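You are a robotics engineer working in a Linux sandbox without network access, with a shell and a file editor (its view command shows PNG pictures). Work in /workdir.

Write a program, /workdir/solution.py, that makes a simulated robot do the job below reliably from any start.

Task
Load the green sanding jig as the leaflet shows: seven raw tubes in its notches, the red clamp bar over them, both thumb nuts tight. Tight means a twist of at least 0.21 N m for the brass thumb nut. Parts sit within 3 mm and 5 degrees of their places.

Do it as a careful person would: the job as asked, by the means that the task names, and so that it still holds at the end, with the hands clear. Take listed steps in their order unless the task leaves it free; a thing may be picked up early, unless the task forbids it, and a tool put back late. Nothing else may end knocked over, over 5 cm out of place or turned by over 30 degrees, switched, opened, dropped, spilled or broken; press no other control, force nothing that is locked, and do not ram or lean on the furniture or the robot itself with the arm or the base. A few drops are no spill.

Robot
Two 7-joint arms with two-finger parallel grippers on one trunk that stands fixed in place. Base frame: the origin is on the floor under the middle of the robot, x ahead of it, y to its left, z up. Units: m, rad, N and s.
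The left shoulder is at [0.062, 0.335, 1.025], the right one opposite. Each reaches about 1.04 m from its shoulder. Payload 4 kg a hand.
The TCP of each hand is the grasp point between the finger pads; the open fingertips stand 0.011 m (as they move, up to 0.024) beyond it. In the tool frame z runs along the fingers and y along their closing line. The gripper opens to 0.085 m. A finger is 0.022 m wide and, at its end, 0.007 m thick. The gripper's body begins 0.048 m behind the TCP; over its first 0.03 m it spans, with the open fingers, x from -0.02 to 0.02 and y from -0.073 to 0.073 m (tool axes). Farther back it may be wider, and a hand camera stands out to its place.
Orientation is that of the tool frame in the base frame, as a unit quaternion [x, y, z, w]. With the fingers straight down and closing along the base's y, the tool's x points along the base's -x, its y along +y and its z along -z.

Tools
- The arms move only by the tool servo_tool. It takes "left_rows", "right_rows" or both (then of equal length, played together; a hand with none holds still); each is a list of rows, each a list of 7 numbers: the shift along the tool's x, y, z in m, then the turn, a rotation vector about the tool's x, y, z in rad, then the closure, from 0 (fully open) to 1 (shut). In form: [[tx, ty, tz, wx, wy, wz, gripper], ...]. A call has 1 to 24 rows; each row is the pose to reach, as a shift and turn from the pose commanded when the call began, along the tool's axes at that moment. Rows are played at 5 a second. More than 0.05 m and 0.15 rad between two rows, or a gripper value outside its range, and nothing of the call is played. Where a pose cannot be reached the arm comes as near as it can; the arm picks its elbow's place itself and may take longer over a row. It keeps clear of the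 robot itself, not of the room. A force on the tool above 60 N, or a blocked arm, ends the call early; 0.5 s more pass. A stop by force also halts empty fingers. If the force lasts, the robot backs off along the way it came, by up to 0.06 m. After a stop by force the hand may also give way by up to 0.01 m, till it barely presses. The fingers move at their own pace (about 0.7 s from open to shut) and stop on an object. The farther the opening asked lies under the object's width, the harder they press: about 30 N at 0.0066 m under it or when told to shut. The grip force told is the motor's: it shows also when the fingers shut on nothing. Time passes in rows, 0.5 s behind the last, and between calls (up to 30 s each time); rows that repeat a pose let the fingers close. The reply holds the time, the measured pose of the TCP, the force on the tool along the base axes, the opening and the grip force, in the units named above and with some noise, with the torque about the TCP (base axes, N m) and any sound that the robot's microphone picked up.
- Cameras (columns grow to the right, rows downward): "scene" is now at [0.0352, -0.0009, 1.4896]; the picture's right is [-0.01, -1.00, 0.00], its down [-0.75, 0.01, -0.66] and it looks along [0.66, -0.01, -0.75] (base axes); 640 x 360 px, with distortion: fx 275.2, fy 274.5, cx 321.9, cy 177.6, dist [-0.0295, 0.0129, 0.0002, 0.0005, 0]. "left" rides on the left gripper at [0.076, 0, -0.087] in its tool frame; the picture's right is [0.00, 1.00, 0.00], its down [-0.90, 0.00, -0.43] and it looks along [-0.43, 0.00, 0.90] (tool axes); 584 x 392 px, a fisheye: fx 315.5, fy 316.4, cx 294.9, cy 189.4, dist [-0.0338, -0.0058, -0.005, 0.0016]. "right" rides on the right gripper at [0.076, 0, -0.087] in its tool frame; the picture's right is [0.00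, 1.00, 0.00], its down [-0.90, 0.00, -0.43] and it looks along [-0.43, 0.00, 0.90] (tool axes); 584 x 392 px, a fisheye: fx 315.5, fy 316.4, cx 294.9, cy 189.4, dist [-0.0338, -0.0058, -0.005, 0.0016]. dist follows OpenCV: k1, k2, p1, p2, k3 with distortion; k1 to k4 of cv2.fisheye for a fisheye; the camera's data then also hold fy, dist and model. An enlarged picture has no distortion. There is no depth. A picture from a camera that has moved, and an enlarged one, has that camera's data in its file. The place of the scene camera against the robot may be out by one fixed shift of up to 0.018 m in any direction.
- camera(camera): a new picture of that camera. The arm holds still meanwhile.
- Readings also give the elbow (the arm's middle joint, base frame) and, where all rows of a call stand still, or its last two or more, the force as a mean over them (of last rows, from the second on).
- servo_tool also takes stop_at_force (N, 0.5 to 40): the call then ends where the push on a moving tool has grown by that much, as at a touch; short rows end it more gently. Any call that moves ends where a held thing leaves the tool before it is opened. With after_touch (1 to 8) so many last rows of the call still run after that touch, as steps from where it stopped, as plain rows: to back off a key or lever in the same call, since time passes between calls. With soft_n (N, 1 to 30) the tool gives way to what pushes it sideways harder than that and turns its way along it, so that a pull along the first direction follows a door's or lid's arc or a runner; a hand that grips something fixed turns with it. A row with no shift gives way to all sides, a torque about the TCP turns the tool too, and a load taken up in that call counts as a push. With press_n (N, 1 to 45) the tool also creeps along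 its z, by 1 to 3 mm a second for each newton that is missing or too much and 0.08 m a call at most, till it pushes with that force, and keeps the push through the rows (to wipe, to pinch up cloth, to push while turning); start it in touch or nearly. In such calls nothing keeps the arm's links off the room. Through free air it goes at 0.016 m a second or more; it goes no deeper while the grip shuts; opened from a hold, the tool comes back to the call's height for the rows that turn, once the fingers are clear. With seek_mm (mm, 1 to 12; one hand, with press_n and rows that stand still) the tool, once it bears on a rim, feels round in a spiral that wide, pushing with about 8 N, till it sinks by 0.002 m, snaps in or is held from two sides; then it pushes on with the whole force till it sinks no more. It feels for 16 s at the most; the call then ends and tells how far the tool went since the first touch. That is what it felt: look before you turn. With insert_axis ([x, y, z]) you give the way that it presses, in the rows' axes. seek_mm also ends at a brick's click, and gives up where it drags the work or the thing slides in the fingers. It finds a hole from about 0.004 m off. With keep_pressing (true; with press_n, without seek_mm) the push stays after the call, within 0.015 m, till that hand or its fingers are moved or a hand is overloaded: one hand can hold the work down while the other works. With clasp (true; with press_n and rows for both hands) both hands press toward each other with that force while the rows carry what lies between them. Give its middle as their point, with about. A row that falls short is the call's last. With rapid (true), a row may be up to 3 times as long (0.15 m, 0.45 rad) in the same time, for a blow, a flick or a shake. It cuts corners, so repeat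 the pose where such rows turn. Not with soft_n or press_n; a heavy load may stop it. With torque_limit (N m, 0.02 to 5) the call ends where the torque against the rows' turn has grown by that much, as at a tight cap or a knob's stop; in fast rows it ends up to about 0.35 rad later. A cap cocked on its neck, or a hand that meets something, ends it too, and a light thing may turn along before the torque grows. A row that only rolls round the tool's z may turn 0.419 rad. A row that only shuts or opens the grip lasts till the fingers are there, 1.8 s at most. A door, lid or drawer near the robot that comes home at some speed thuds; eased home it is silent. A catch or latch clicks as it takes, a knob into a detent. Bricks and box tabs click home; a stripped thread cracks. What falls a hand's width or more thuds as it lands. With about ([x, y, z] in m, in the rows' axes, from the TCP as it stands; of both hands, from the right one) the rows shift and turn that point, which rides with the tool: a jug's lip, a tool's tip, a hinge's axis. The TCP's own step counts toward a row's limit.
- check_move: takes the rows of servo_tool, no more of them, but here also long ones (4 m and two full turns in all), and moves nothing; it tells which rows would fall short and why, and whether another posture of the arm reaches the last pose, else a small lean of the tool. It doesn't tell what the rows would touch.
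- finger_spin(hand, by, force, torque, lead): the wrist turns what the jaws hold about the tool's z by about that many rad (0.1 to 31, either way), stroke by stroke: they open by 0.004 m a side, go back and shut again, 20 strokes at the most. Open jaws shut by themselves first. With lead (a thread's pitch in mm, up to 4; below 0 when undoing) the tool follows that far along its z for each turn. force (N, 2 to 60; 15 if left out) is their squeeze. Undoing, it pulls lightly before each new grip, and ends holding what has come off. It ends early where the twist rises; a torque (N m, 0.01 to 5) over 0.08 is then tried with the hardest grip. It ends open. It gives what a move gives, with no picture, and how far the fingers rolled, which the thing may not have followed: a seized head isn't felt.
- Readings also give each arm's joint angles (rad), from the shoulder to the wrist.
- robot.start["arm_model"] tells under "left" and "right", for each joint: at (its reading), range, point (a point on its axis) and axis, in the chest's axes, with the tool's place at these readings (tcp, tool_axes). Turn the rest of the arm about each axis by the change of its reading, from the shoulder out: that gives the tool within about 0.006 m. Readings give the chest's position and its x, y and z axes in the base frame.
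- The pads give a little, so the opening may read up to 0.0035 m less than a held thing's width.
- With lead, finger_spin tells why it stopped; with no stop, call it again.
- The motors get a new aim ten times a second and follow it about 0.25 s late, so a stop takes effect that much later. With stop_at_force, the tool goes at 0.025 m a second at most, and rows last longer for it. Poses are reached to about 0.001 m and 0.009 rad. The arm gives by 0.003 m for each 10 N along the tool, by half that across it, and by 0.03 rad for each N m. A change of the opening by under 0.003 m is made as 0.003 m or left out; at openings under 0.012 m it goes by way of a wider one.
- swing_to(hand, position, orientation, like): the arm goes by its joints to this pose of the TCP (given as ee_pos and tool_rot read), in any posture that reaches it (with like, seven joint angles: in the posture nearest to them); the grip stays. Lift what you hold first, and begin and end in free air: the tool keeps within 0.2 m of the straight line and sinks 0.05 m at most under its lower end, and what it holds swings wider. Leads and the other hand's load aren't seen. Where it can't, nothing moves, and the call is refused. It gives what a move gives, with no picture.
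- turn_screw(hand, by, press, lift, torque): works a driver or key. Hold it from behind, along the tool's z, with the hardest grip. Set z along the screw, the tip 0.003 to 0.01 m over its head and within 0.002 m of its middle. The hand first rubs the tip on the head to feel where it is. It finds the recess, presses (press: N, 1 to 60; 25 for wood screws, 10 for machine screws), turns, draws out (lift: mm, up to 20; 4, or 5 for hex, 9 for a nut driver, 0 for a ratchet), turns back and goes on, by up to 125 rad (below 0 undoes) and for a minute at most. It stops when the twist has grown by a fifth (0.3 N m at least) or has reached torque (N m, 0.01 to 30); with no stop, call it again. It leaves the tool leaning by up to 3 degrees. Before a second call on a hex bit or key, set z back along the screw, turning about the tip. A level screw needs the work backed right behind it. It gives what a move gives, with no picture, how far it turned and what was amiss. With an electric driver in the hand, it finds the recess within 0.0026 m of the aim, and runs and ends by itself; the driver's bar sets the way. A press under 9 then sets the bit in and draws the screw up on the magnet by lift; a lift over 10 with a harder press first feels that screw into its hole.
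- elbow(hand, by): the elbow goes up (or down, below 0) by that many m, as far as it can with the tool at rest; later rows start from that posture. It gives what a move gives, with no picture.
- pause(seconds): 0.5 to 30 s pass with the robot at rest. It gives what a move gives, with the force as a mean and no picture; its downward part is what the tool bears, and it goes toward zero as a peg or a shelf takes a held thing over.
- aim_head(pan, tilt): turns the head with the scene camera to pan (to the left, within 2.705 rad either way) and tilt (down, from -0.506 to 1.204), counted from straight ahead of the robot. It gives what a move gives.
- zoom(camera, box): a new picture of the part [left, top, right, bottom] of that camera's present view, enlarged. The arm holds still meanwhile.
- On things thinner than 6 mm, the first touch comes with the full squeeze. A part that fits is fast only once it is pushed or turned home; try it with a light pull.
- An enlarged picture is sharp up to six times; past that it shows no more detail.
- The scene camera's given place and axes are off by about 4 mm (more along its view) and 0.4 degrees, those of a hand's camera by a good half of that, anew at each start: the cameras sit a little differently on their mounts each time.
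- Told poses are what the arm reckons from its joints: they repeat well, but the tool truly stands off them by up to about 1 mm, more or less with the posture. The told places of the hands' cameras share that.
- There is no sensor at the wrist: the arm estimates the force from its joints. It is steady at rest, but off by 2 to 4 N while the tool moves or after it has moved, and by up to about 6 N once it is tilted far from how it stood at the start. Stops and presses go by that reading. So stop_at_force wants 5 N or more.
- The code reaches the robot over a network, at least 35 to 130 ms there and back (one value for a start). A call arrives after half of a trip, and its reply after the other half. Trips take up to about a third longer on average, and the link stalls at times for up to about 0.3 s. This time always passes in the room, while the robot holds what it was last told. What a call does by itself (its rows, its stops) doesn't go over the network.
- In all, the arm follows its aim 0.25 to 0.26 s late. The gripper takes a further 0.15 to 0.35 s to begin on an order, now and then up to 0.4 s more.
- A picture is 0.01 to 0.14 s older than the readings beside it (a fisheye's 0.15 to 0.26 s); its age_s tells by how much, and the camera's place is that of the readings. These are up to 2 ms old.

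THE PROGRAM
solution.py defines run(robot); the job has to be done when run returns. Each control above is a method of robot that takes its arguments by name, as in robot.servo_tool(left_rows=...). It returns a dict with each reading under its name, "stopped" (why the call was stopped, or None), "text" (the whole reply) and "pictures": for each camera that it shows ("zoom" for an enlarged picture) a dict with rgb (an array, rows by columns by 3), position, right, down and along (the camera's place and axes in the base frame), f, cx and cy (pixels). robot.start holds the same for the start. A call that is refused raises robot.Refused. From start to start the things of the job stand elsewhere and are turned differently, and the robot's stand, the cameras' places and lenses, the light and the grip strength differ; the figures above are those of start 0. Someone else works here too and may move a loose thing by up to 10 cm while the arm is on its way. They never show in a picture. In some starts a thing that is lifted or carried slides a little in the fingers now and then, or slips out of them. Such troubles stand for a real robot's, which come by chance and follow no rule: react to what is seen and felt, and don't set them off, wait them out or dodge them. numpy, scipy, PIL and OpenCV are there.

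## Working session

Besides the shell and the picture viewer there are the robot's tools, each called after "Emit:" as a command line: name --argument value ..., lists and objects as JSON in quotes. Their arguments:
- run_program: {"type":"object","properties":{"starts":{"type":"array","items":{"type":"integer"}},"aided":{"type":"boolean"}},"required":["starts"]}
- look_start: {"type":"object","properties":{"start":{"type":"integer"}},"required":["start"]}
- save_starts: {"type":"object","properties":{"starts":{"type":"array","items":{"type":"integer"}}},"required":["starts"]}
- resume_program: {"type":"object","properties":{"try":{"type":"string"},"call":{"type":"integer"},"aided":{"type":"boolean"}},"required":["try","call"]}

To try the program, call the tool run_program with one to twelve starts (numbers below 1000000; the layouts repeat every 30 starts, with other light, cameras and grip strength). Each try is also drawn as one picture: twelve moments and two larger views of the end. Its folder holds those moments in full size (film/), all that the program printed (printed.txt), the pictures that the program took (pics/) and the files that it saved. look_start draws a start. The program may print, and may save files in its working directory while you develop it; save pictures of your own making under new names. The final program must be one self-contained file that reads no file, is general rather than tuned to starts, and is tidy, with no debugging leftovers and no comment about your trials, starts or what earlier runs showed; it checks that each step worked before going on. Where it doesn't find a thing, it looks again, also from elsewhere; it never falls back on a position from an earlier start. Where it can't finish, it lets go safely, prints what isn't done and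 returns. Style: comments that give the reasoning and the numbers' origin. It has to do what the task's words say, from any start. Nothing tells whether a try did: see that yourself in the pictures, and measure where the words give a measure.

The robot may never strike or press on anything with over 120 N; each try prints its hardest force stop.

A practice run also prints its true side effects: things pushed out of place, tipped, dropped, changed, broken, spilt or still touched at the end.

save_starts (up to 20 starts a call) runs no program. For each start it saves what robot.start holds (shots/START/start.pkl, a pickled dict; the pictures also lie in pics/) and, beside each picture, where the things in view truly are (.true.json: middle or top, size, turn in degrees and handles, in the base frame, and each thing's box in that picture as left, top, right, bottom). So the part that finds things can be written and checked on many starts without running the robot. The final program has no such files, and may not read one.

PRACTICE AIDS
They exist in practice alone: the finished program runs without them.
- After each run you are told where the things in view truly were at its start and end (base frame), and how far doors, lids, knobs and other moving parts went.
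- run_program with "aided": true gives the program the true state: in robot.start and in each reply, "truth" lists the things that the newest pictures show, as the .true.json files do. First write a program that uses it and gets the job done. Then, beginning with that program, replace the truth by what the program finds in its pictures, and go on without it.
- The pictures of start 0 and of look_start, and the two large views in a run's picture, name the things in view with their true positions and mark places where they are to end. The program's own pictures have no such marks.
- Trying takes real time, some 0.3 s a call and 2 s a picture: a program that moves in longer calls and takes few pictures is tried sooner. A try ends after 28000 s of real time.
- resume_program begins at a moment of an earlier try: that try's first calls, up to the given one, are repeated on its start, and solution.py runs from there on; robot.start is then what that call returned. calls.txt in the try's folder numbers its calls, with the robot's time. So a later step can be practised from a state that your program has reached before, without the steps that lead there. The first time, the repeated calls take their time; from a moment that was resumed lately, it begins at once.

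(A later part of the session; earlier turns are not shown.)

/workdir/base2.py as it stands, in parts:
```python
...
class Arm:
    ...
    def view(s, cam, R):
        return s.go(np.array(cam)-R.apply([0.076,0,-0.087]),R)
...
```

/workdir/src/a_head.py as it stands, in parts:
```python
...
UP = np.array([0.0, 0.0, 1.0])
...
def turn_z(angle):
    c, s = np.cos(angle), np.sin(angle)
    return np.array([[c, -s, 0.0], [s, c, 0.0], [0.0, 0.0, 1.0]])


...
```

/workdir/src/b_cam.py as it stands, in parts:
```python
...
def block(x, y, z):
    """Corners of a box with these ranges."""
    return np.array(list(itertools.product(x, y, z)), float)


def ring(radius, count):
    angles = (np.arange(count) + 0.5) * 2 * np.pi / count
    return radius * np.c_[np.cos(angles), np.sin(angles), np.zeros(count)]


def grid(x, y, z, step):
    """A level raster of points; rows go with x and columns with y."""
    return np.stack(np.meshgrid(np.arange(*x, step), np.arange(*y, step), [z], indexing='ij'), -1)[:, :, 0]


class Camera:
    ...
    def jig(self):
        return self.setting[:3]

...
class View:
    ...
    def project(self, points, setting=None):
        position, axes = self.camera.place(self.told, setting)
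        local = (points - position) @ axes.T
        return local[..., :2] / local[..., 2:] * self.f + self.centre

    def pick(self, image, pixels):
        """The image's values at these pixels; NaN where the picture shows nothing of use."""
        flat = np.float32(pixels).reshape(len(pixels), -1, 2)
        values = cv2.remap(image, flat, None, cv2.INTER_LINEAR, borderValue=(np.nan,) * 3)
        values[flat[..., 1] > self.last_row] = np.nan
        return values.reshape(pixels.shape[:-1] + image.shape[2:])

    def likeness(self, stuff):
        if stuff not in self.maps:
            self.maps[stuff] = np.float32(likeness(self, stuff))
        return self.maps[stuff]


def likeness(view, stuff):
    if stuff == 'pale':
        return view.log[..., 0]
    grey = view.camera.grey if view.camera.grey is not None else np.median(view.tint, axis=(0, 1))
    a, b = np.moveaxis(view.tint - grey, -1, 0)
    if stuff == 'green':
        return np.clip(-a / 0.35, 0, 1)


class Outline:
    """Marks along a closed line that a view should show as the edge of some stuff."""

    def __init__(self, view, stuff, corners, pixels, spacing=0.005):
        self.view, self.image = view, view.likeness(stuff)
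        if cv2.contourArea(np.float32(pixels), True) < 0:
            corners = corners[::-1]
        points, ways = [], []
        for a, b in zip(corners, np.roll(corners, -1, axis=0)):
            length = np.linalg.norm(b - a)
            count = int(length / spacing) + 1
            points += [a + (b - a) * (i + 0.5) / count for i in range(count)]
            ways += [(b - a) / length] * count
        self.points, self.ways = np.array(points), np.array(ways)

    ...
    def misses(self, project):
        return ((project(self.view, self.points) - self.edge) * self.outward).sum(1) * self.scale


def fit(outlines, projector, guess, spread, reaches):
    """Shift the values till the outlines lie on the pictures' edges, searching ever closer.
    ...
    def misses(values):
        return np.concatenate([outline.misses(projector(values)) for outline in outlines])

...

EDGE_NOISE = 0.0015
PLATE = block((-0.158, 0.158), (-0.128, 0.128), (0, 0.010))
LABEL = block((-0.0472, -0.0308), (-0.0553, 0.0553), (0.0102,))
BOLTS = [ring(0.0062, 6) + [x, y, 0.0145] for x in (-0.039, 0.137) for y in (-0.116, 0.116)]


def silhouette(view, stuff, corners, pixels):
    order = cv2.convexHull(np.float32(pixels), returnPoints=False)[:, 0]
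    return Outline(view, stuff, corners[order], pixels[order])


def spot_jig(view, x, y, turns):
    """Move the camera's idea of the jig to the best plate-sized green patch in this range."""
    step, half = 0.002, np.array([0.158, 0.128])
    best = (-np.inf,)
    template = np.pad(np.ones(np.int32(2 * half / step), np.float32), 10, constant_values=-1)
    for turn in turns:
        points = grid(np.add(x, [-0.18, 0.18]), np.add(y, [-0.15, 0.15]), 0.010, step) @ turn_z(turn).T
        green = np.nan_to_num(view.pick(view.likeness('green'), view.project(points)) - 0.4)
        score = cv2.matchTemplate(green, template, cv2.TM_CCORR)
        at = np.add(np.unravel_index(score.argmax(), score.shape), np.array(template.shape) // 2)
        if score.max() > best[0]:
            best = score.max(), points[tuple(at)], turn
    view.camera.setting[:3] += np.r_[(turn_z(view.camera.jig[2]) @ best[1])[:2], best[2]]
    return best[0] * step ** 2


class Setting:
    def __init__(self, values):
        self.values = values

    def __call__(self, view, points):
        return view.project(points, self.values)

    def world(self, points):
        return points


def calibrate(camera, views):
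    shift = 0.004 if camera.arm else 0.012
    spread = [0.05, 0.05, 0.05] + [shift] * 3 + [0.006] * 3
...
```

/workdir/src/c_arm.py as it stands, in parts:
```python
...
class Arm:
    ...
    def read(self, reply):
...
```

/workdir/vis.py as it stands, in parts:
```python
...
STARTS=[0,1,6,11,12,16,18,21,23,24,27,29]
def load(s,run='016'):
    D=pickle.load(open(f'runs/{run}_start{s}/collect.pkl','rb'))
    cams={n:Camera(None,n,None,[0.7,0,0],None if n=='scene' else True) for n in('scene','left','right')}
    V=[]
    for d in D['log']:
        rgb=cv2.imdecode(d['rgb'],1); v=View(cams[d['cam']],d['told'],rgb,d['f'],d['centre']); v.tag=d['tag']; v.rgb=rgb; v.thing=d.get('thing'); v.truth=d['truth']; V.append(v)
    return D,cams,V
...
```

View /workdir/tmp/m.png

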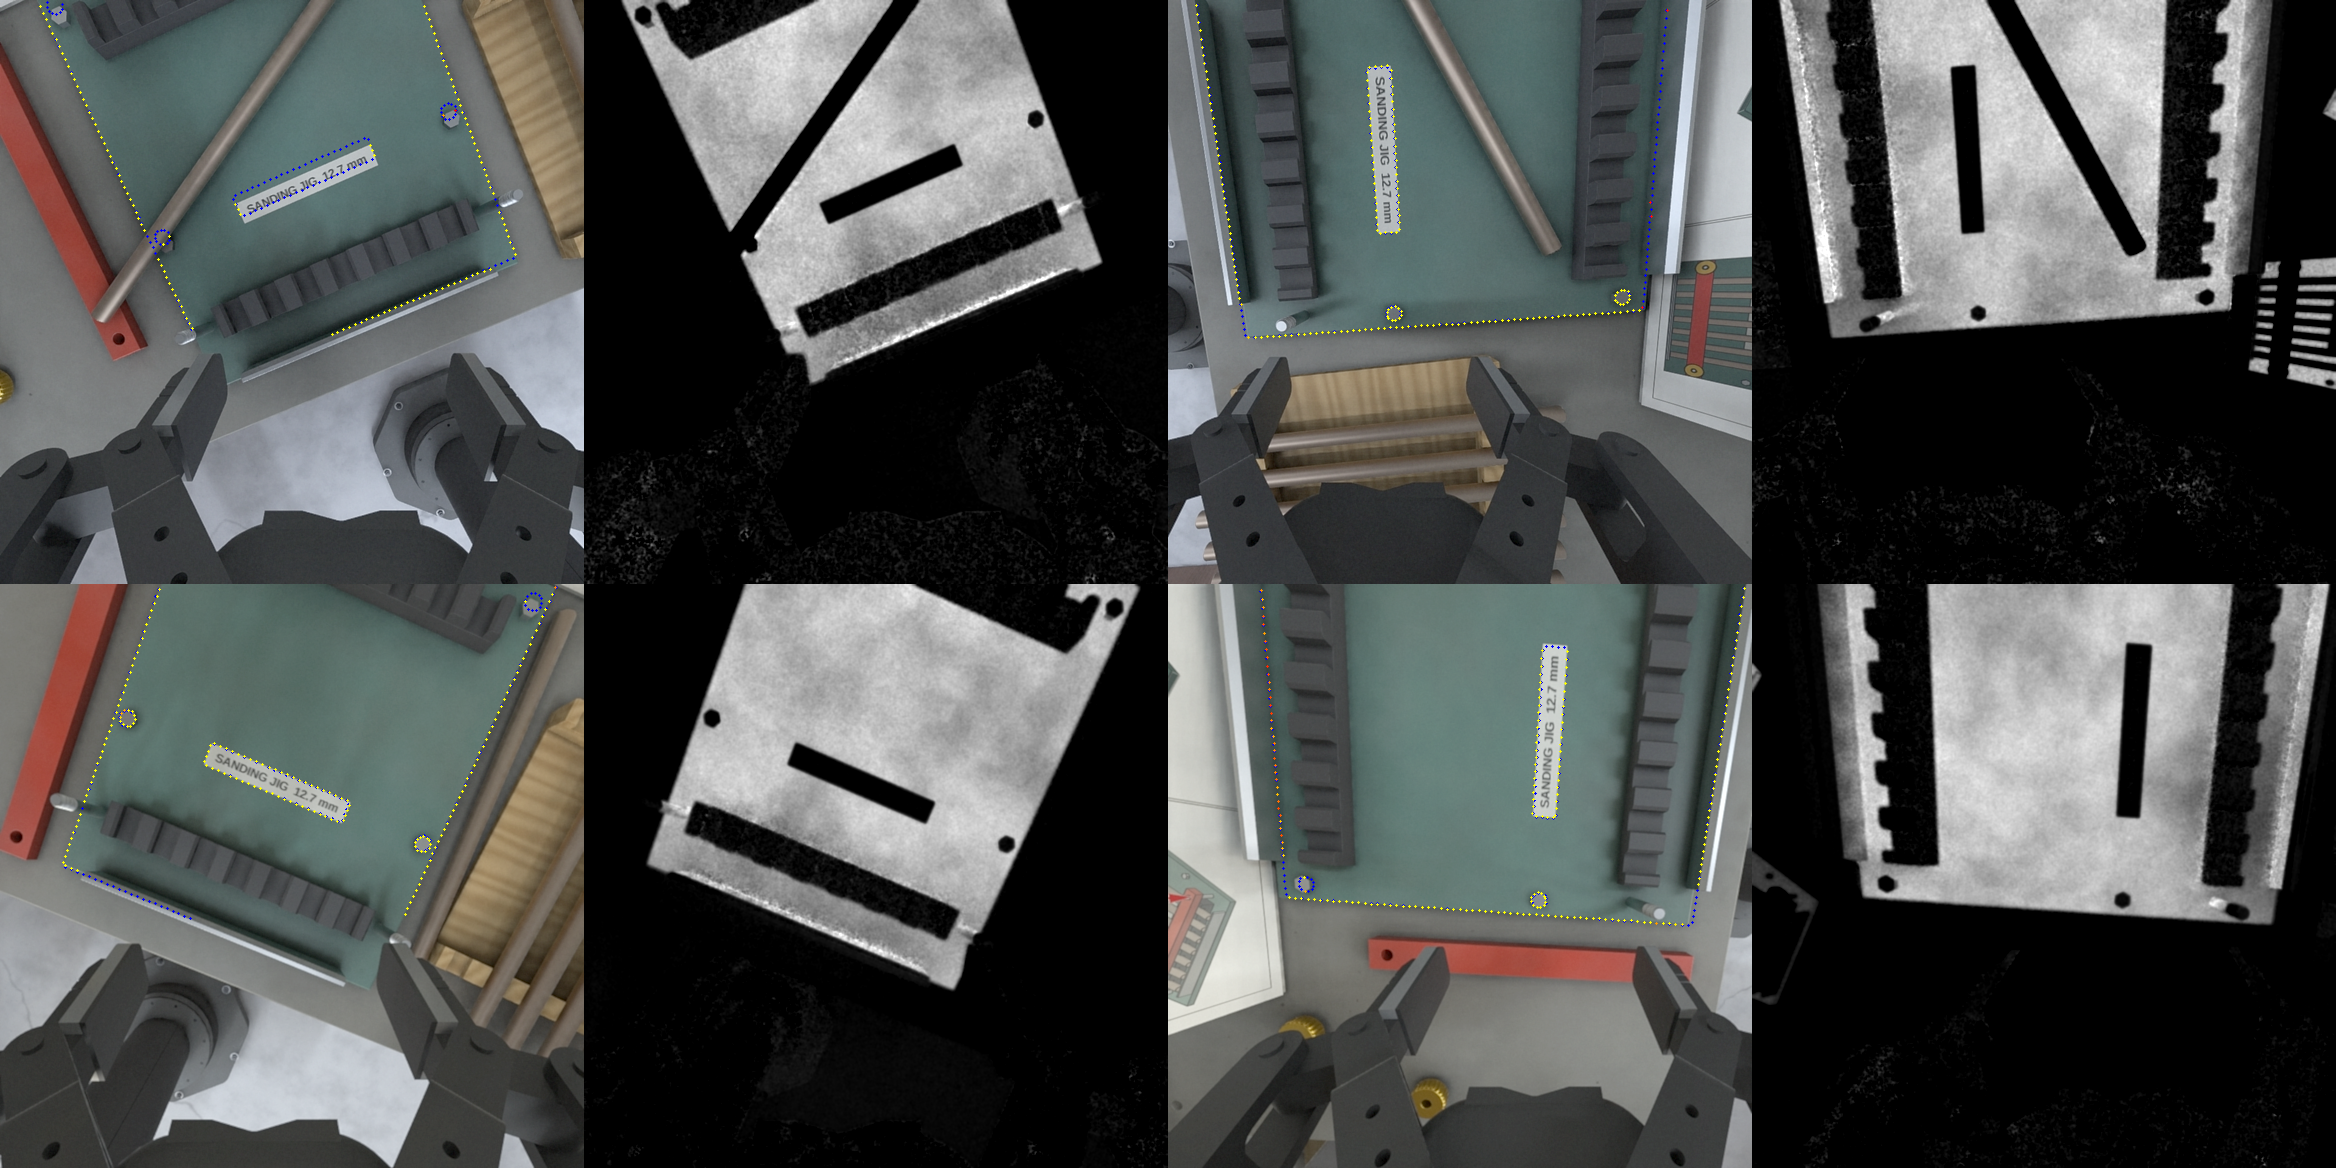

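```bash
cd /workdir; python - <<'E'
s=open('src/b_cam.py').read()
s=s[:s.index("EDGE_NOISE = 0.0015")]
s=s.replace("""    if stuff == 'pale':
        return view.log[..., 0]
""","""    if stuff == 'not green':
        return 1 - view.likeness('green')
""")
s=s.replace("""    def __init__(self, view, stuff, corners, pixels, spacing=0.005):""","""    def __init__(self, view, stuff, corners, pixels, spacing=0.005, only=None):""")
s=s.replace("""            count = int(length / spacing) + 1
""","""            count = int(length / spacing) + 1 if only is None or abs((b - a) @ only) > length / 2 else 0
""")
s+='''EDGE_NOISE = 0.0015
PLATE = block((-0.158, 0.158), (-0.128, 0.128), (0, 0.010))
LABEL = block((-0.0472, -0.0308), (-0.0553, 0.0553), (0.0102,))
BOLTS = [np.vstack([ring(0.0062, 6) + [x, y, z] for z in (0.010, 0.0145)])
         for x in (-0.039, 0.137) for y in (-0.116, 0.116)]
ACROSS = np.linspace(-1, 1, 9)
GREEN_SPOTS = np.vstack([block((-0.051, -0.027), 0.05 * ACROSS, (0.010,)),
                         block(0.14 * ACROSS, (-0.124, -0.105, 0.105, 0.124), (0.010,)),
                         block((-0.07, 0.0, 0.04, 0.085), 0.09 * ACROSS, (0.010,))])
PLAIN_SPOTS = np.vstack([block((-0.044, -0.039, -0.034), 0.05 * ACROSS, (0.010,)),
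                         block(0.14 * ACROSS, (-0.145, -0.133, 0.133, 0.145), (0.005,)),
                         block((-0.116, -0.102, 0.102, 0.116), 0.09 * ACROSS, (0.022,))])


def silhouette(view, stuff, corners, pixels, **options):
    order = cv2.convexHull(np.float32(pixels), returnPoints=False)[:, 0]
    return Outline(view, stuff, corners[order], pixels[order], **options)


def spot_jig(camera, views, reach, step, turns=(0,)):
    """Move the camera's idea of the jig to where green and plain spots fit the views best.
    Returns their contrast there, which is about 0.7 for a jig in plain sight."""
    shifts = grid((-reach, reach), (-reach, reach), 0, step).reshape(-1, 1, 3)

    def greenness(spots):
        values = np.hstack([view.pick(view.likeness('green'), view.project(spots + shifts)) for view in views])
        return np.nansum(values, 1) / (np.isfinite(values).sum(1) + 10)

    contrast = np.array([greenness(GREEN_SPOTS @ turn_z(turn).T) - greenness(PLAIN_SPOTS @ turn_z(turn).T)
                         for turn in turns])
    turn, shift = np.unravel_index(contrast.argmax(), contrast.shape)
    camera.setting[:3] += np.r_[(turn_z(camera.jig[2]) @ shifts[shift, 0])[:2], turns[turn]]
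    return contrast.max()


class Setting:
    def __init__(self, values):
        self.values = values

    def __call__(self, view, points):
        return view.project(points, self.values)

    def world(self, points):
        return points


def calibrate(camera, views):
    shift = 0.004 if camera.arm else 0.012
    spread = [0.05, 0.05, 0.05] + [shift] * 3 + [0.006] * 3
    plates = [silhouette(view, 'green', PLATE, view.project(PLATE), spacing=0.012, only=[1, 0, 0]) for view in views]
    marks = [silhouette(view, 'not green', mark, view.project(mark)) for view in views for mark in BOLTS + [LABEL]]
    camera.setting = fit(marks + plates, Setting, camera.setting, spread, (0.006, 0.004, 0.003, 0.002, 0.0015))
    return plates, marks
'''
open('src/b_cam.py','w').write(s)
E
cat >> vis.py <<'E'
def calibrated(s,run='016',verbose=False):
    D,cams,V=load(s,run)
    if s%30 in(0,12): D['jig'][0]=0.735
    S=cams['scene']
    a=spot_jig(S,[V[0]],0.2,0.008,np.radians(np.arange(-12,13,4)))
    b=spot_jig(S,V[1:4],0.016,0.002,np.radians(np.arange(-3,3.1,1))); c0=S.jig.copy()
    D['out']={'scene':calibrate(S,V[1:4])}
    line=f'{s} {a:.2f} {b:.2f} {(c0-D["jig"])*1000} {(S.setting-np.r_[D["jig"],np.zeros(6)])*1000}'
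    for n in('right','left'):
        vs=[v for v in V if v.camera.name==n and v.tag=='cal']
        cams[n].setting[:3]=S.jig
        a=spot_jig(cams[n],vs,0.04,0.002)
        pl,mk=D['out'][n]=calibrate(cams[n],vs)
        m=np.concatenate([o.misses(Setting(cams[n].setting))[o.strength>0.5] for o in mk])
        e=(cams[n].setting-np.r_[D['jig'],np.zeros(6)])*1000
        line+=f'\n   {n[0]} {a:.2f} {e} n {len(m)} med {np.median(abs(m))*1000:.2f}'
    if verbose: print(line)
    return D,cams,V
E
cat > t5.py <<'E'
exec(open('vis.py').read())
E=[];B={}
for s in STARTS:
    D,cams,V=calibrated(s,verbose=True)
    E.append([(cams[n].setting-np.r_[D['jig'],np.zeros(6)])*1000 for n in('right','left')])
    for n in cams:
        pl,mk=D['out'][n]
        for k,o in [(5,o) for o in pl]+[(i%5,o) for i,o in enumerate(mk)]:
            m=o.misses(Setting(cams[n].setting))*-1000; ok=(o.strength>0.5)&(abs(m)<1)
            c=(BOLTS+[LABEL,PLATE])[k].mean(0); N=np.cross(o.ways,UP); N*=np.sign(((o.points-c)*N).sum(1))[:,None]
            B.setdefault((n=='scene',k),[]).append(np.c_[N[:,:2],abs(N[:,0]),abs(N[:,1]),m][ok])
print(np.mean(E,0));print(np.std(E,0))
for k in sorted(B):
    b=np.vstack(B[k]); print(k,len(b),np.linalg.lstsq(b[:,:4],b[:,4],rcond=1e-3)[0])
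E
time python t5.py
```

```text
0 0.54 0.70 [-15. -16.   0.] [ -9.35 -15.19  -2.87   0.05  -1.88  -2.59  -2.32   1.84  -1.6 ]
   r 0.58 [ 0.12  0.04 -3.13 -1.28  0.43  3.76  1.06 -1.08 -2.58] n 301 med 0.53
   l 0.61 [-0.56  0.64  2.21  0.83  1.86 -1.04  1.04  0.37  2.41] n 316 med 0.54
1 0.50 0.65 [-1.  0.  0.] [ 7.75  1.38 -6.29  0.08 -4.44 -5.71 -2.91  0.65 -0.47]
   r 0.59 [-1.53 -0.21 -1.05  1.3  -1.59 -1.45 -0.99 -0.99 -1.12] n 302 med 0.54
   l 0.59 [-1.93  0.44 -1.42  2.77  0.61  0.01 -1.03  2.94  1.25] n 314 med 0.64
6 0.43 0.63 [-7. -8.  0.] [  4.65 -10.18  -4.41  -0.13  -5.23  -6.83  -3.78  -2.09   1.99]
   r 0.58 [-1.36 -0.23  3.66 -0.72  1.79 -3.6  -3.88 -2.22  1.78] n 260 med 0.63
   l 0.58 [-1.11  1.61 -1.91 -0.62  1.96 -2.12  2.56  3.7  -0.96] n 261 med 0.56
11 0.51 0.68 [-11. -10.   0.] [-1.77 -7.79  0.1   0.13 -5.8  -7.27 -1.03  1.83 -1.66]
   r 0.63 [-0.97  0.9  -1.42  0.05  1.62 -3.64  2.13 -0.31 -0.35] n 326 med 0.51
   l 0.61 [-0.16  1.16  0.19 -0.27  2.7  -1.89 -0.6   2.78 -0.67] n 314 med 0.72
12 0.48 0.65 [-11.  12.   0.] [-9.37 11.94 -4.13 -0.   -3.07 -3.56  1.61 -0.31  0.36]
   r 0.61 [-0.69 -0.13 -1.16 -1.07  2.21 -3.79  0.23  1.87 -2.45] n 301 med 0.49
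   l 0.64 [-1.26  0.31  0.26  0.29  1.6  -2.79 -0.36  1.05 -2.51] n 300 med 0.51
16 0.54 0.68 [-17.   4.   0.] [-4.52  6.31 -3.41  0.13 -5.6  -7.35 -3.92  1.99 -1.72]
   r 0.59 [-2.69 -1.16 -0.07  1.96 -1.3  -3.45 -6.14 -3.04 -1.46] n 318 med 0.66
   l 0.62 [-1.38 -0.24  0.05  0.8  -0.58 -1.36 -1.87  1.34 -4.39] n 296 med 0.46
18 0.54 0.67 [ -9. -10.   0.] [  5.2   -7.43   4.33   0.15 -10.17 -12.52  -2.05   1.55  -1.5 ]
   r 0.63 [-1.62 -1.69 -2.54 -0.82 -1.38 -0.52  0.47 -2.38 -5.07] n 308 med 0.63
   l 0.57 [-1.43  0.27 -0.73  0.23 -1.14  4.08 -0.15  1.7   1.93] n 291 med 0.56
21 0.42 0.59 [-13. -10.   0.] [ -3.37 -10.39   0.36  -0.02  -3.22  -4.43  -5.12   0.77  -0.69]
   r 0.54 [-1.76 -1.64  0.04  0.01  0.43 -6.61 -0.76 -1.2   0.49] n 328 med 0.59
   l 0.51 [-1.68 -0.02 -1.18  0.92  3.14  1.66  1.61  0.54 -2.53] n 300 med 0.53
23 0.46 0.58 [-5.   14.   17.45] [ 2.54 12.21  7.77 -0.1  -5.41 -6.69 -0.23 -0.98  1.08]
   r 0.54 [-1.27 -0.23  0.07 -0.2   2.19 -1.83  1.26 -0.42  2.78] n 308 med 0.60
   l 0.53 [-1.48 -0.14 -0.55 -0.63  1.06  3.53  1.38  0.75  0.07] n 292 med 0.52
24 0.59 0.71 [-17.   6.   0.] [-10.42   3.87   2.48  -0.12  -6.54  -7.85   1.17  -1.96   1.73]
   r 0.64 [-1.25 -0.05 -0.86 -0.38  2.08 -2.59  1.73 -3.    0.22] n 314 med 0.36
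   l 0.57 [-0.47 -1.11  1.51  3.02  0.5   2.82  2.4  -1.15 -3.57] n 320 med 0.60
27 0.57 0.71 [-1.  2.  0.] [-1.88 -0.33 -3.99 -0.13 -3.12 -3.41  4.14 -1.61  1.54]
   r 0.64 [-1.06  0.32 -2.25 -1.4  -0.59 -0.75  1.91 -0.37  0.86] n 318 med 0.57
   l 0.65 [-1.1  -0.09 -0.25  1.09  1.53 -3.04 -0.35  0.03  0.6 ] n 320 med 0.51
29 0.49 0.61 [13. -2.  0.] [15.85 -0.49 -1.77  0.09 -2.01 -2.48 -1.33  0.58 -0.5 ]
   r 0.61 [-1.41  1.14  2.01  0.51  2.67 -2.43  0.96 -1.7   1.67] n 310 med 0.60
   l 0.57 [-0.8   0.48 -2.25  1.67 -3.15 -0.02 -0.01  0.93 -0.93] n 299 med 0.68
[[-1.29 -0.24 -0.56 -0.17  0.71 -2.24 -0.17 -1.24 -0.44]
 [-1.11  0.27 -0.34  0.84  0.84 -0.01  0.39  1.25 -0.78]]
[[0.64 0.84 1.83 0.98 1.52 2.4  2.4  1.32 2.13]
 [0.5  0.67 1.26 1.13 1.69 2.38 1.33 1.3  2.07]]
(False, 0) 736 [ 0.23 -0.35  0.2  -0.06]
(False, 1) 623 [ 0.19  0.29  0.18 -0.03]
(False, 2) 642 [-0.08 -0.1  -0.31  0.18]
(False, 3) 639 [-0.12  0.05 -0.05  0.24]
(False, 4) 3642 [ 0.09 -0.01  0.57  0.51]
(False, 5) 3597 [ 0.   0.   0.  -0.1]
(True, 0) 345 [ 0.43 -0.04 -0.74 -0.07]
(True, 1) 277 [ 0.14  0.02 -0.25 -0.21]
(True, 2) 312 [-0.1  -0.03 -0.58 -0.44]
(True, 3) 402 [-0.1   0.1  -0.39 -0.23]
(True, 4) 1703 [-0.01  0.04  0.55  0.52]
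(True, 5) 1840 [ 0.   -0.    0.   -0.01]
real	0m11.667s
user	0m11.614s
sys	0m0.439s
```

```bash
cd /workdir; sed -i 's/^LABEL = .*/LABEL = block((-0.0477, -0.0303), (-0.0558, 0.0558), (0.0102,))/' src/b_cam.py
cat > t7.py <<'E'
exec(open('vis.py').read())
T={}
for s in STARTS:
    D,cams,V=calibrated(s); j=np.r_[D['jig'][:2],0.74]
    P={'bench':block((-0.19,-0.175),0.2*ACROSS,(0,)),'label':block((-0.0455,-0.0325),0.05*ACROSS,(0.01,)),'comb':block((-0.109,0.109),0.09*ACROSS,(0.024,)),'plate':GREEN_SPOTS}
    P['bench']=np.vstack([P['bench'],block(0.14*ACROSS,(-0.135,0.135,0.145),(0,))])
    for t in D['truth']:
        c=np.array(t['centre'])-j; R=turn_z(np.radians(t['yaw']))
        if t['name']=='raw tube' and c[1]<0.4: k='tube' if abs(R[0,0])>0.9 else 'xtube'; p=block(0.13*np.linspace(-1,1,30),(-0.003,0,0.003),(0,))
        elif 'bar' in t['name']: k='red'; p=block(0.1*ACROSS,(-0.005,0.005),(0.003,))
        elif 'nut' in t['name']: k='brass'; p=ring(0.009,12)+[0,0,0.008]
        elif 'cradle' in t['name']: k='wood'; p=block(0.07*ACROSS,0.031*(np.arange(6)-2.5),(0,))
        else: continue
        P[k]=np.vstack([P.get(k,np.zeros((0,3))),p@R.T+c])
    for n in cams:
        vs=[v for v in V if v.camera.name==n]
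        r={}
        for k,p in P.items():
            x=np.vstack([np.c_[v.pick(v.tint,v.project(p)),v.pick(v.log[...,1].copy(),v.project(p))] for v in vs]); x=x[np.isfinite(x).all(1)]
            if len(x)>8: r[k]=np.r_[np.median(x,0),1.48*np.median(abs(x-np.median(x,0)),0)[:2]]
        g=r['bench'].copy(); g[3:]=0
        T.setdefault('abs bench',[]).append(r['bench'])
        for k in r: T.setdefault(k,[]).append(r[k]-g)
for k,v in T.items():
    v=np.array(v); print('%-10s'%k,len(v),'med',np.median(v,0),'min',v.min(0)[:3],'max',v.max(0))
E
python t7.py
```

```text
abs bench  36 med [0.02 0.05 4.26 0.02 0.01] min [-0.04 -0.    4.04] max [0.08 0.09 4.53 0.03 0.03]
bench      36 med [0.   0.   0.   0.02 0.01] min [0. 0. 0.] max [0.   0.   0.   0.03 0.03]
label      36 med [-0.01 -0.01  0.77  0.01  0.  ] min [-0.05 -0.02  0.6 ] max [-0.   -0.    0.91  0.02  0.02]
comb       36 med [-0.02 -0.08 -0.62  0.01  0.02] min [-0.03 -0.09 -0.83] max [-0.01 -0.07 -0.47  0.03  0.04]
plate      36 med [-0.26  0.02  0.06  0.03  0.01] min [-0.28  0.01 -0.07] max [-0.25  0.02  0.17  0.05  0.02]
tube       36 med [ 0.14  0.1  -0.03  0.02  0.02] min [ 0.12  0.08 -0.17] max [0.17 0.12 0.1  0.05 0.05]
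red        35 med [ 1.03  0.16 -0.45  0.08  0.05] min [ 0.98  0.12 -0.64] max [ 1.08  0.2  -0.34  0.12  0.08]
brass      36 med [ 0.27  1.11 -0.13  0.02  0.09] min [ 0.23  0.73 -0.21] max [0.32 1.2  0.65 0.07 0.29]
wood       33 med [0.2  0.3  0.   0.02 0.04] min [ 0.13  0.07 -0.51] max [0.21 0.37 0.14 0.07 0.18]
xtube      24 med [0.11 0.06 0.28 0.02 0.03] min [0.08 0.03 0.04] max [0.13 0.09 0.54 0.03 0.04]
```

```bash
cd /workdir && ls -la . src runs && cat src/a_head.py src/b_cam.py
```

```text
.:
total 108
drwxr-xr-x  8 agent agent  4096 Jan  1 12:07 .
drwxr-xr-x 22 root  root   4096 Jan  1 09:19 ..
-rw-r--r--  1 agent agent  1739 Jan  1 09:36 base.py
-rw-r--r--  1 agent agent  2142 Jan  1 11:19 base2.py
-rw-r--r--  1 agent agent  1927 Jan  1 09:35 dev.py
-rw-r--r--  1 agent agent   433 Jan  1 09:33 mont.py
drwxr-xr-x  2 agent agent  4096 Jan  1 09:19 pics
drwxr-xr-x 29 agent agent  4096 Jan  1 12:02 runs
drwxr-xr-x 32 agent agent  4096 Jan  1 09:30 shots
-rw-r--r--  1 agent agent 14749 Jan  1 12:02 solution.py
drwxr-xr-x  2 agent agent  4096 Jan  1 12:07 src
drwxr-xr-x  3 agent agent  4096 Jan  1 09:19 start0
-rw-r--r--  1 agent agent   751 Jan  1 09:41 t1.py
-rw-r--r--  1 agent agent  2566 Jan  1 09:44 t2.py
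-rw-r--r--  1 agent agent   801 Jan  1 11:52 t3.py
-rw-r--r--  1 agent agent  1197 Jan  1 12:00 t4.py
-rw-r--r--  1 agent agent   750 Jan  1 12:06 t5.py
-rw-r--r--  1 agent agent   398 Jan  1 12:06 t6.py
-rw-r--r--  1 agent agent  1555 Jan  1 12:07 t7.py
-rw-r--r--  1 agent agent  3943 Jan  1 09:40 t_ba.py
-rw-r--r--  1 agent agent  1491 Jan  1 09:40 t_kin.py
drwxr-xr-x  2 agent agent  4096 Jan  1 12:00 tmp
-rw-r--r--  1 agent agent  2397 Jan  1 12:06 vis.py

runs:
total 116
drwxr-xr-x 29 agent agent 4096 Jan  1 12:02 .
drwxr-xr-x  8 agent agent 4096 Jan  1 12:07 ..
drwxr-xr-x  3 agent agent 4096 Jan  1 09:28 002_start1
drwxr-xr-x  4 agent agent 4096 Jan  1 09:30 004_start2
drwxr-xr-x  4 agent agent 4096 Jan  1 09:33 005_start2
drwxr-xr-x  4 agent agent 4096 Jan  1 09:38 006_start2
drwxr-xr-x  4 agent agent 4096 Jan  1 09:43 007_start2
drwxr-xr-x  4 agent agent 4096 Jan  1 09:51 008_start2
drwxr-xr-x  4 agent agent 4096 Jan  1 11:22 009_start2
drwxr-xr-x  4 agent agent 4096 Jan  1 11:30 010_start2
drwxr-xr-x  4 agent agent 4096 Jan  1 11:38 011_start2
drwxr-xr-x  4 agent agent 4096 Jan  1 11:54 012_start21
drwxr-xr-x  4 agent agent 4096 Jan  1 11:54 012_start24
drwxr-xr-x  4 agent agent 4096 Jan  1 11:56 013_start21
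drwxr-xr-x  4 agent agent 4096 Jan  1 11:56 013_start24
drwxr-xr-x  4 agent agent 4096 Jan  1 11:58 014_start2
drwxr-xr-x  4 agent agent 4096 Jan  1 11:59 015_start2
drwxr-xr-x  4 agent agent 4096 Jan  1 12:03 016_start0
drwxr-xr-x  4 agent agent 4096 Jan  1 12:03 016_start1
drwxr-xr-x  4 agent agent 4096 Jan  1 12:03 016_start11
drwxr-xr-x  4 agent agent 4096 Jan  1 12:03 016_start12
drwxr-xr-x  4 agent agent 4096 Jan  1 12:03 016_start16
drwxr-xr-x  4 agent agent 4096 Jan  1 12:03 016_start18
drwxr-xr-x  4 agent agent 4096 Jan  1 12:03 016_start21
drwxr-xr-x  4 agent agent 4096 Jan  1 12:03 016_start23
drwxr-xr-x  4 agent agent 4096 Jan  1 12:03 016_start24
drwxr-xr-x  4 agent agent 4096 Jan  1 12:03 016_start27
drwxr-xr-x  4 agent agent 4096 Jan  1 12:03 016_start29
drwxr-xr-x  4 agent agent 4096 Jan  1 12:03 016_start6

src:
total 40
drwxr-xr-x 2 agent agent  4096 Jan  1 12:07 .
drwxr-xr-x 8 agent agent  4096 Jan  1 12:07 ..
-rw-r--r-- 1 agent agent   461 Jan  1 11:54 a_head.py
-rw-r--r-- 1 agent agent 11448 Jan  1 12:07 b_cam.py
-rw-r--r-- 1 agent agent  8053 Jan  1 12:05 c_arm.py
-rw-r--r-- 1 agent agent  3435 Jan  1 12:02 t_collect.py
-rw-r--r-- 1 agent agent  1399 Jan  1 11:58 t_geo.py
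import itertools

import cv2
import numpy as np
from scipy.optimize import least_squares
from scipy.spatial.transform import Rotation

BENCH_Z = 0.740
UP = np.array([0.0, 0.0, 1.0])


class Trouble(Exception):
    """A step cannot be done."""


def turn_z(angle):
    c, s = np.cos(angle), np.sin(angle)
    return np.array([[c, -s, 0.0], [s, c, 0.0], [0.0, 0.0, 1.0]])


def wrap(angle, period=2 * np.pi):
    return (angle + period / 2) % period - period / 2


# ------------------------------------------------------------------------------- cameras
def block(x, y, z):
    """Corners of a box with these ranges."""
    return np.array(list(itertools.product(x, y, z)), float)


def ring(radius, count):
    angles = (np.arange(count) + 0.5) * 2 * np.pi / count
    return radius * np.c_[np.cos(angles), np.sin(angles), np.zeros(count)]


def grid(x, y, z, step):
    """A level raster of points; rows go with x and columns with y."""
    return np.stack(np.meshgrid(np.arange(*x, step), np.arange(*y, step), [z], indexing='ij'), -1)[:, :, 0]


class Camera:
    """One camera with its own mounting error and its own idea of where the jig stands."""

    def __init__(self, robot, name, raw, jig, arm=None):
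        self.robot, self.name, self.raw, self.arm = robot, name, raw, arm
        # x, y and turn of the jig in the base frame; shift and turn of the true camera in its own axes
        self.setting = np.r_[jig, np.zeros(6)]
        self.grey = None

    @property
    def jig(self):
        return self.setting[:3]

    def told(self, picture):
        """Place and axes (base frame) that the robot reckons for a picture."""
        axes = np.array([picture['right'], picture['down'], picture['along']])
        if self.arm is None:
            return np.array(picture['position']), axes
        # The hand camera's place is taken from the TCP reading, which the moves go by too.
        return self.arm.told_position + LENS @ LENS_AXES.T @ axes, axes

    def place(self, told, setting=None):
        """The true place and axes, in the jig's frame, for a told place and axes."""
        position, axes = told
        setting = self.setting if setting is None else setting
        position = position + setting[3:6] @ axes - [setting[0], setting[1], BENCH_Z]
        return position @ turn_z(setting[2]), cv2.Rodrigues(setting[6:])[0] @ axes @ turn_z(setting[2])

    def look(self, points):
        """An enlarged picture of the part of the view that holds these points."""
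        if self.arm is None:
            told = self.told(self.raw)
        else:
            tool = self.arm.told_rotation
            told = self.arm.told_position + tool.apply(LENS), tool.apply(LENS_AXES)
        position, axes = self.place(told)
        local = (np.asarray(points) - position) @ axes.T
        slope = local[:, :2] / local[:, 2:]
        height, width = self.raw['rgb'].shape[:2]
        if self.arm is not None:               # a fisheye's pixels go with the angle
            slope[:, 1] = np.minimum(slope[:, 1], 0.15)
            size = np.linalg.norm(slope, axis=1, keepdims=True) + 1e-9
            slope *= np.arctan(size) / size
        pixels = slope * self.raw['f'] + [self.raw['cx'], self.raw['cy']]
        middle = (pixels.max(0) + pixels.min(0)) / 2
        half = np.clip(np.ptp(pixels, axis=0) / 2 + 8, np.array([width, height]) / 12, [width / 2, height / 2])
        middle = np.clip(middle, half, [width, height] - half)
        box = [int(v) for v in np.r_[middle - half, middle + half]]
        picture = self.robot.zoom(camera=self.name, box=box)['pictures']['zoom']
        return View(self, self.told(picture), picture['rgb'], picture['f'], [picture['cx'], picture['cy']])


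class View:
    """An enlarged picture, which is a plain pinhole image."""

    def __init__(self, camera, told, rgb, f, centre):
        self.camera, self.told, self.f, self.centre = camera, told, f, np.array(centre)
        self.log = np.log(cv2.GaussianBlur(np.float32(rgb), (0, 0), 0.8) + 4)
        self.tint = self.log[..., :2] - self.log[..., 1:]      # log R/G and log G/B: the same in light and shade
        # The fingers fill a hand camera's picture from 0.09 rad below its axis on.
        self.last_row = rgb.shape[0] - 1 if camera.arm is None else min(rgb.shape[0] - 1, centre[1] + 0.09 * f)
        self.maps = {}

    @property
    def eye(self):
        return self.camera.place(self.told)[0]

    def project(self, points, setting=None):
        position, axes = self.camera.place(self.told, setting)
        local = (points - position) @ axes.T
        return local[..., :2] / local[..., 2:] * self.f + self.centre

    def pick(self, image, pixels):
        """The image's values at these pixels; NaN where the picture shows nothing of use."""
        flat = np.float32(pixels).reshape(len(pixels), -1, 2)
        values = cv2.remap(image, flat, None, cv2.INTER_LINEAR, borderValue=(np.nan,) * 3)
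        values[flat[..., 1] > self.last_row] = np.nan
        return values.reshape(pixels.shape[:-1] + image.shape[2:])

    def likeness(self, stuff):
        if stuff not in self.maps:
            self.maps[stuff] = np.float32(likeness(self, stuff))
        return self.maps[stuff]


def likeness(view, stuff):
    if stuff == 'not green':
        return 1 - view.likeness('green')
    grey = view.camera.grey if view.camera.grey is not None else np.median(view.tint, axis=(0, 1))
    a, b = np.moveaxis(view.tint - grey, -1, 0)
    if stuff == 'green':
        return np.clip(-a / 0.35, 0, 1)


class Outline:
    """Marks along a closed line that a view should show as the edge of some stuff."""

    def __init__(self, view, stuff, corners, pixels, spacing=0.005, only=None):
        self.view, self.image = view, view.likeness(stuff)
        if cv2.contourArea(np.float32(pixels), True) < 0:
            corners = corners[::-1]
        points, ways = [], []
        for a, b in zip(corners, np.roll(corners, -1, axis=0)):
            length = np.linalg.norm(b - a)
            count = int(length / spacing) + 1 if only is None or abs((b - a) @ only) > length / 2 else 0
            points += [a + (b - a) * (i + 0.5) / count for i in range(count)]
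            ways += [(b - a) / length] * count
        self.points, self.ways = np.array(points), np.array(ways)

    def search(self, project, reach):
        """Find, across the line at each mark, where the stuff ends most sharply."""
        pixels = project(self.view, self.points)
        along = project(self.view, self.points + 1e-4 * self.ways) - pixels
        along /= np.linalg.norm(along, axis=1, keepdims=True)
        self.outward = along[:, ::-1] * [1, -1]
        self.scale = np.linalg.norm(project.world(self.points) - self.view.eye, axis=1).mean() / self.view.f
        soft = max(1.2, 0.0004 / self.scale)                   # pixels: above the lens blur
        half, span = int(5 * soft), int(2 * reach / self.scale) + 1
        across = np.arange(-span - half, span + half + 1) / 2
        spots = (pixels[:, None, None] + across[:, None, None] * self.outward[:, None, None]
                 + np.array([-1.2, 0, 1.2])[:, None] * soft * along[:, None, None])
        profile = self.view.pick(self.image, spots).mean(2)
        offsets = np.arange(-half, half + 1) / 2
        kernel = -offsets * np.exp(-0.5 * (offsets / soft) ** 2)
        fall = np.lib.stride_tricks.sliding_window_view(profile, len(kernel), axis=1) @ (kernel / kernel[:half].sum())
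        self.seen = np.isfinite(fall[:, span])
        fall = np.nan_to_num(fall)
        best = fall.argmax(1)
        inner = np.clip(best, 1, 2 * span - 1)
        left, peak, right = (fall[np.arange(len(fall)), inner + k] for k in (-1, 0, 1))
        shift = (inner - span + np.clip(0.5 * (left - right) / (left - 2 * peak + right - 1e-9), -1, 1)) / 2
        self.edge = pixels + shift[:, None] * self.outward
        self.strength = np.where(self.seen & (best == inner), np.clip(peak / 0.2 - 0.6, 0, 1), 0)

    def misses(self, project):
        return ((project(self.view, self.points) - self.edge) * self.outward).sum(1) * self.scale


def fit(outlines, projector, guess, spread, reaches):
    """Shift the values till the outlines lie on the pictures' edges, searching ever closer.
    spread is how far each value may plausibly lie from its guess."""
    values, spread = np.array(guess, float), np.array(spread, float)

    def misses(values):
        return np.concatenate([outline.misses(projector(values)) for outline in outlines])

    for reach in reaches:
        for outline in outlines:
            outline.search(projector(values), reach)
        strength = np.concatenate([outline.strength for outline in outlines])
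        miss = misses(values)
        slopes = np.stack([misses(values + nudge) - miss for nudge in np.diag(spread) * 1e-3], 1) * 1e3
        change = np.zeros(len(values))
        for tolerance in (reach, reach / 2, reach / 4, reach / 4):      # stray edges lose their say
            weight = strength / (1 + ((miss + slopes @ change) / tolerance) ** 2) / EDGE_NOISE ** 2
            change = np.linalg.solve(slopes.T * weight @ slopes + np.eye(len(values)),
                                     (guess - values) / spread - slopes.T * weight @ miss)
        values += change * spread
    return values


EDGE_NOISE = 0.0015
PLATE = block((-0.158, 0.158), (-0.128, 0.128), (0, 0.010))
LABEL = block((-0.0477, -0.0303), (-0.0558, 0.0558), (0.0102,))
BOLTS = [np.vstack([ring(0.0062, 6) + [x, y, z] for z in (0.010, 0.0145)])
         for x in (-0.039, 0.137) for y in (-0.116, 0.116)]
ACROSS = np.linspace(-1, 1, 9)
GREEN_SPOTS = np.vstack([block((-0.051, -0.027), 0.05 * ACROSS, (0.010,)),
                         block(0.14 * ACROSS, (-0.124, -0.105, 0.105, 0.124), (0.010,)),
                         block((-0.07, 0.0, 0.04, 0.085), 0.09 * ACROSS, (0.010,))])
PLAIN_SPOTS = np.vstack([block((-0.044, -0.039, -0.034), 0.05 * ACROSS, (0.010,)),
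                         block(0.14 * ACROSS, (-0.145, -0.133, 0.133, 0.145), (0.005,)),
                         block((-0.116, -0.102, 0.102, 0.116), 0.09 * ACROSS, (0.022,))])


def silhouette(view, stuff, corners, pixels, **options):
    order = cv2.convexHull(np.float32(pixels), returnPoints=False)[:, 0]
    return Outline(view, stuff, corners[order], pixels[order], **options)


def spot_jig(camera, views, reach, step, turns=(0,)):
    """Move the camera's idea of the jig to where green and plain spots fit the views best.
    Returns their contrast there, which is about 0.7 for a jig in plain sight."""
    shifts = grid((-reach, reach), (-reach, reach), 0, step).reshape(-1, 1, 3)

    def greenness(spots):
        values = np.hstack([view.pick(view.likeness('green'), view.project(spots + shifts)) for view in views])
        return np.nansum(values, 1) / (np.isfinite(values).sum(1) + 10)

    contrast = np.array([greenness(GREEN_SPOTS @ turn_z(turn).T) - greenness(PLAIN_SPOTS @ turn_z(turn).T)
                         for turn in turns])
    turn, shift = np.unravel_index(contrast.argmax(), contrast.shape)
    camera.setting[:3] += np.r_[(turn_z(camera.jig[2]) @ shifts[shift, 0])[:2], turns[turn]]
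    return contrast.max()


class Setting:
    def __init__(self, values):
        self.values = values

    def __call__(self, view, points):
        return view.project(points, self.values)

    def world(self, points):
        return points


def calibrate(camera, views):
    shift = 0.004 if camera.arm else 0.012
    spread = [0.05, 0.05, 0.05] + [shift] * 3 + [0.006] * 3
    plates = [silhouette(view, 'green', PLATE, view.project(PLATE), spacing=0.012, only=[1, 0, 0]) for view in views]
    marks = [silhouette(view, 'not green', mark, view.project(mark)) for view in views for mark in BOLTS + [LABEL]]
    camera.setting = fit(marks + plates, Setting, camera.setting, spread, (0.006, 0.004, 0.003, 0.002, 0.0015))
    return plates, marks
```

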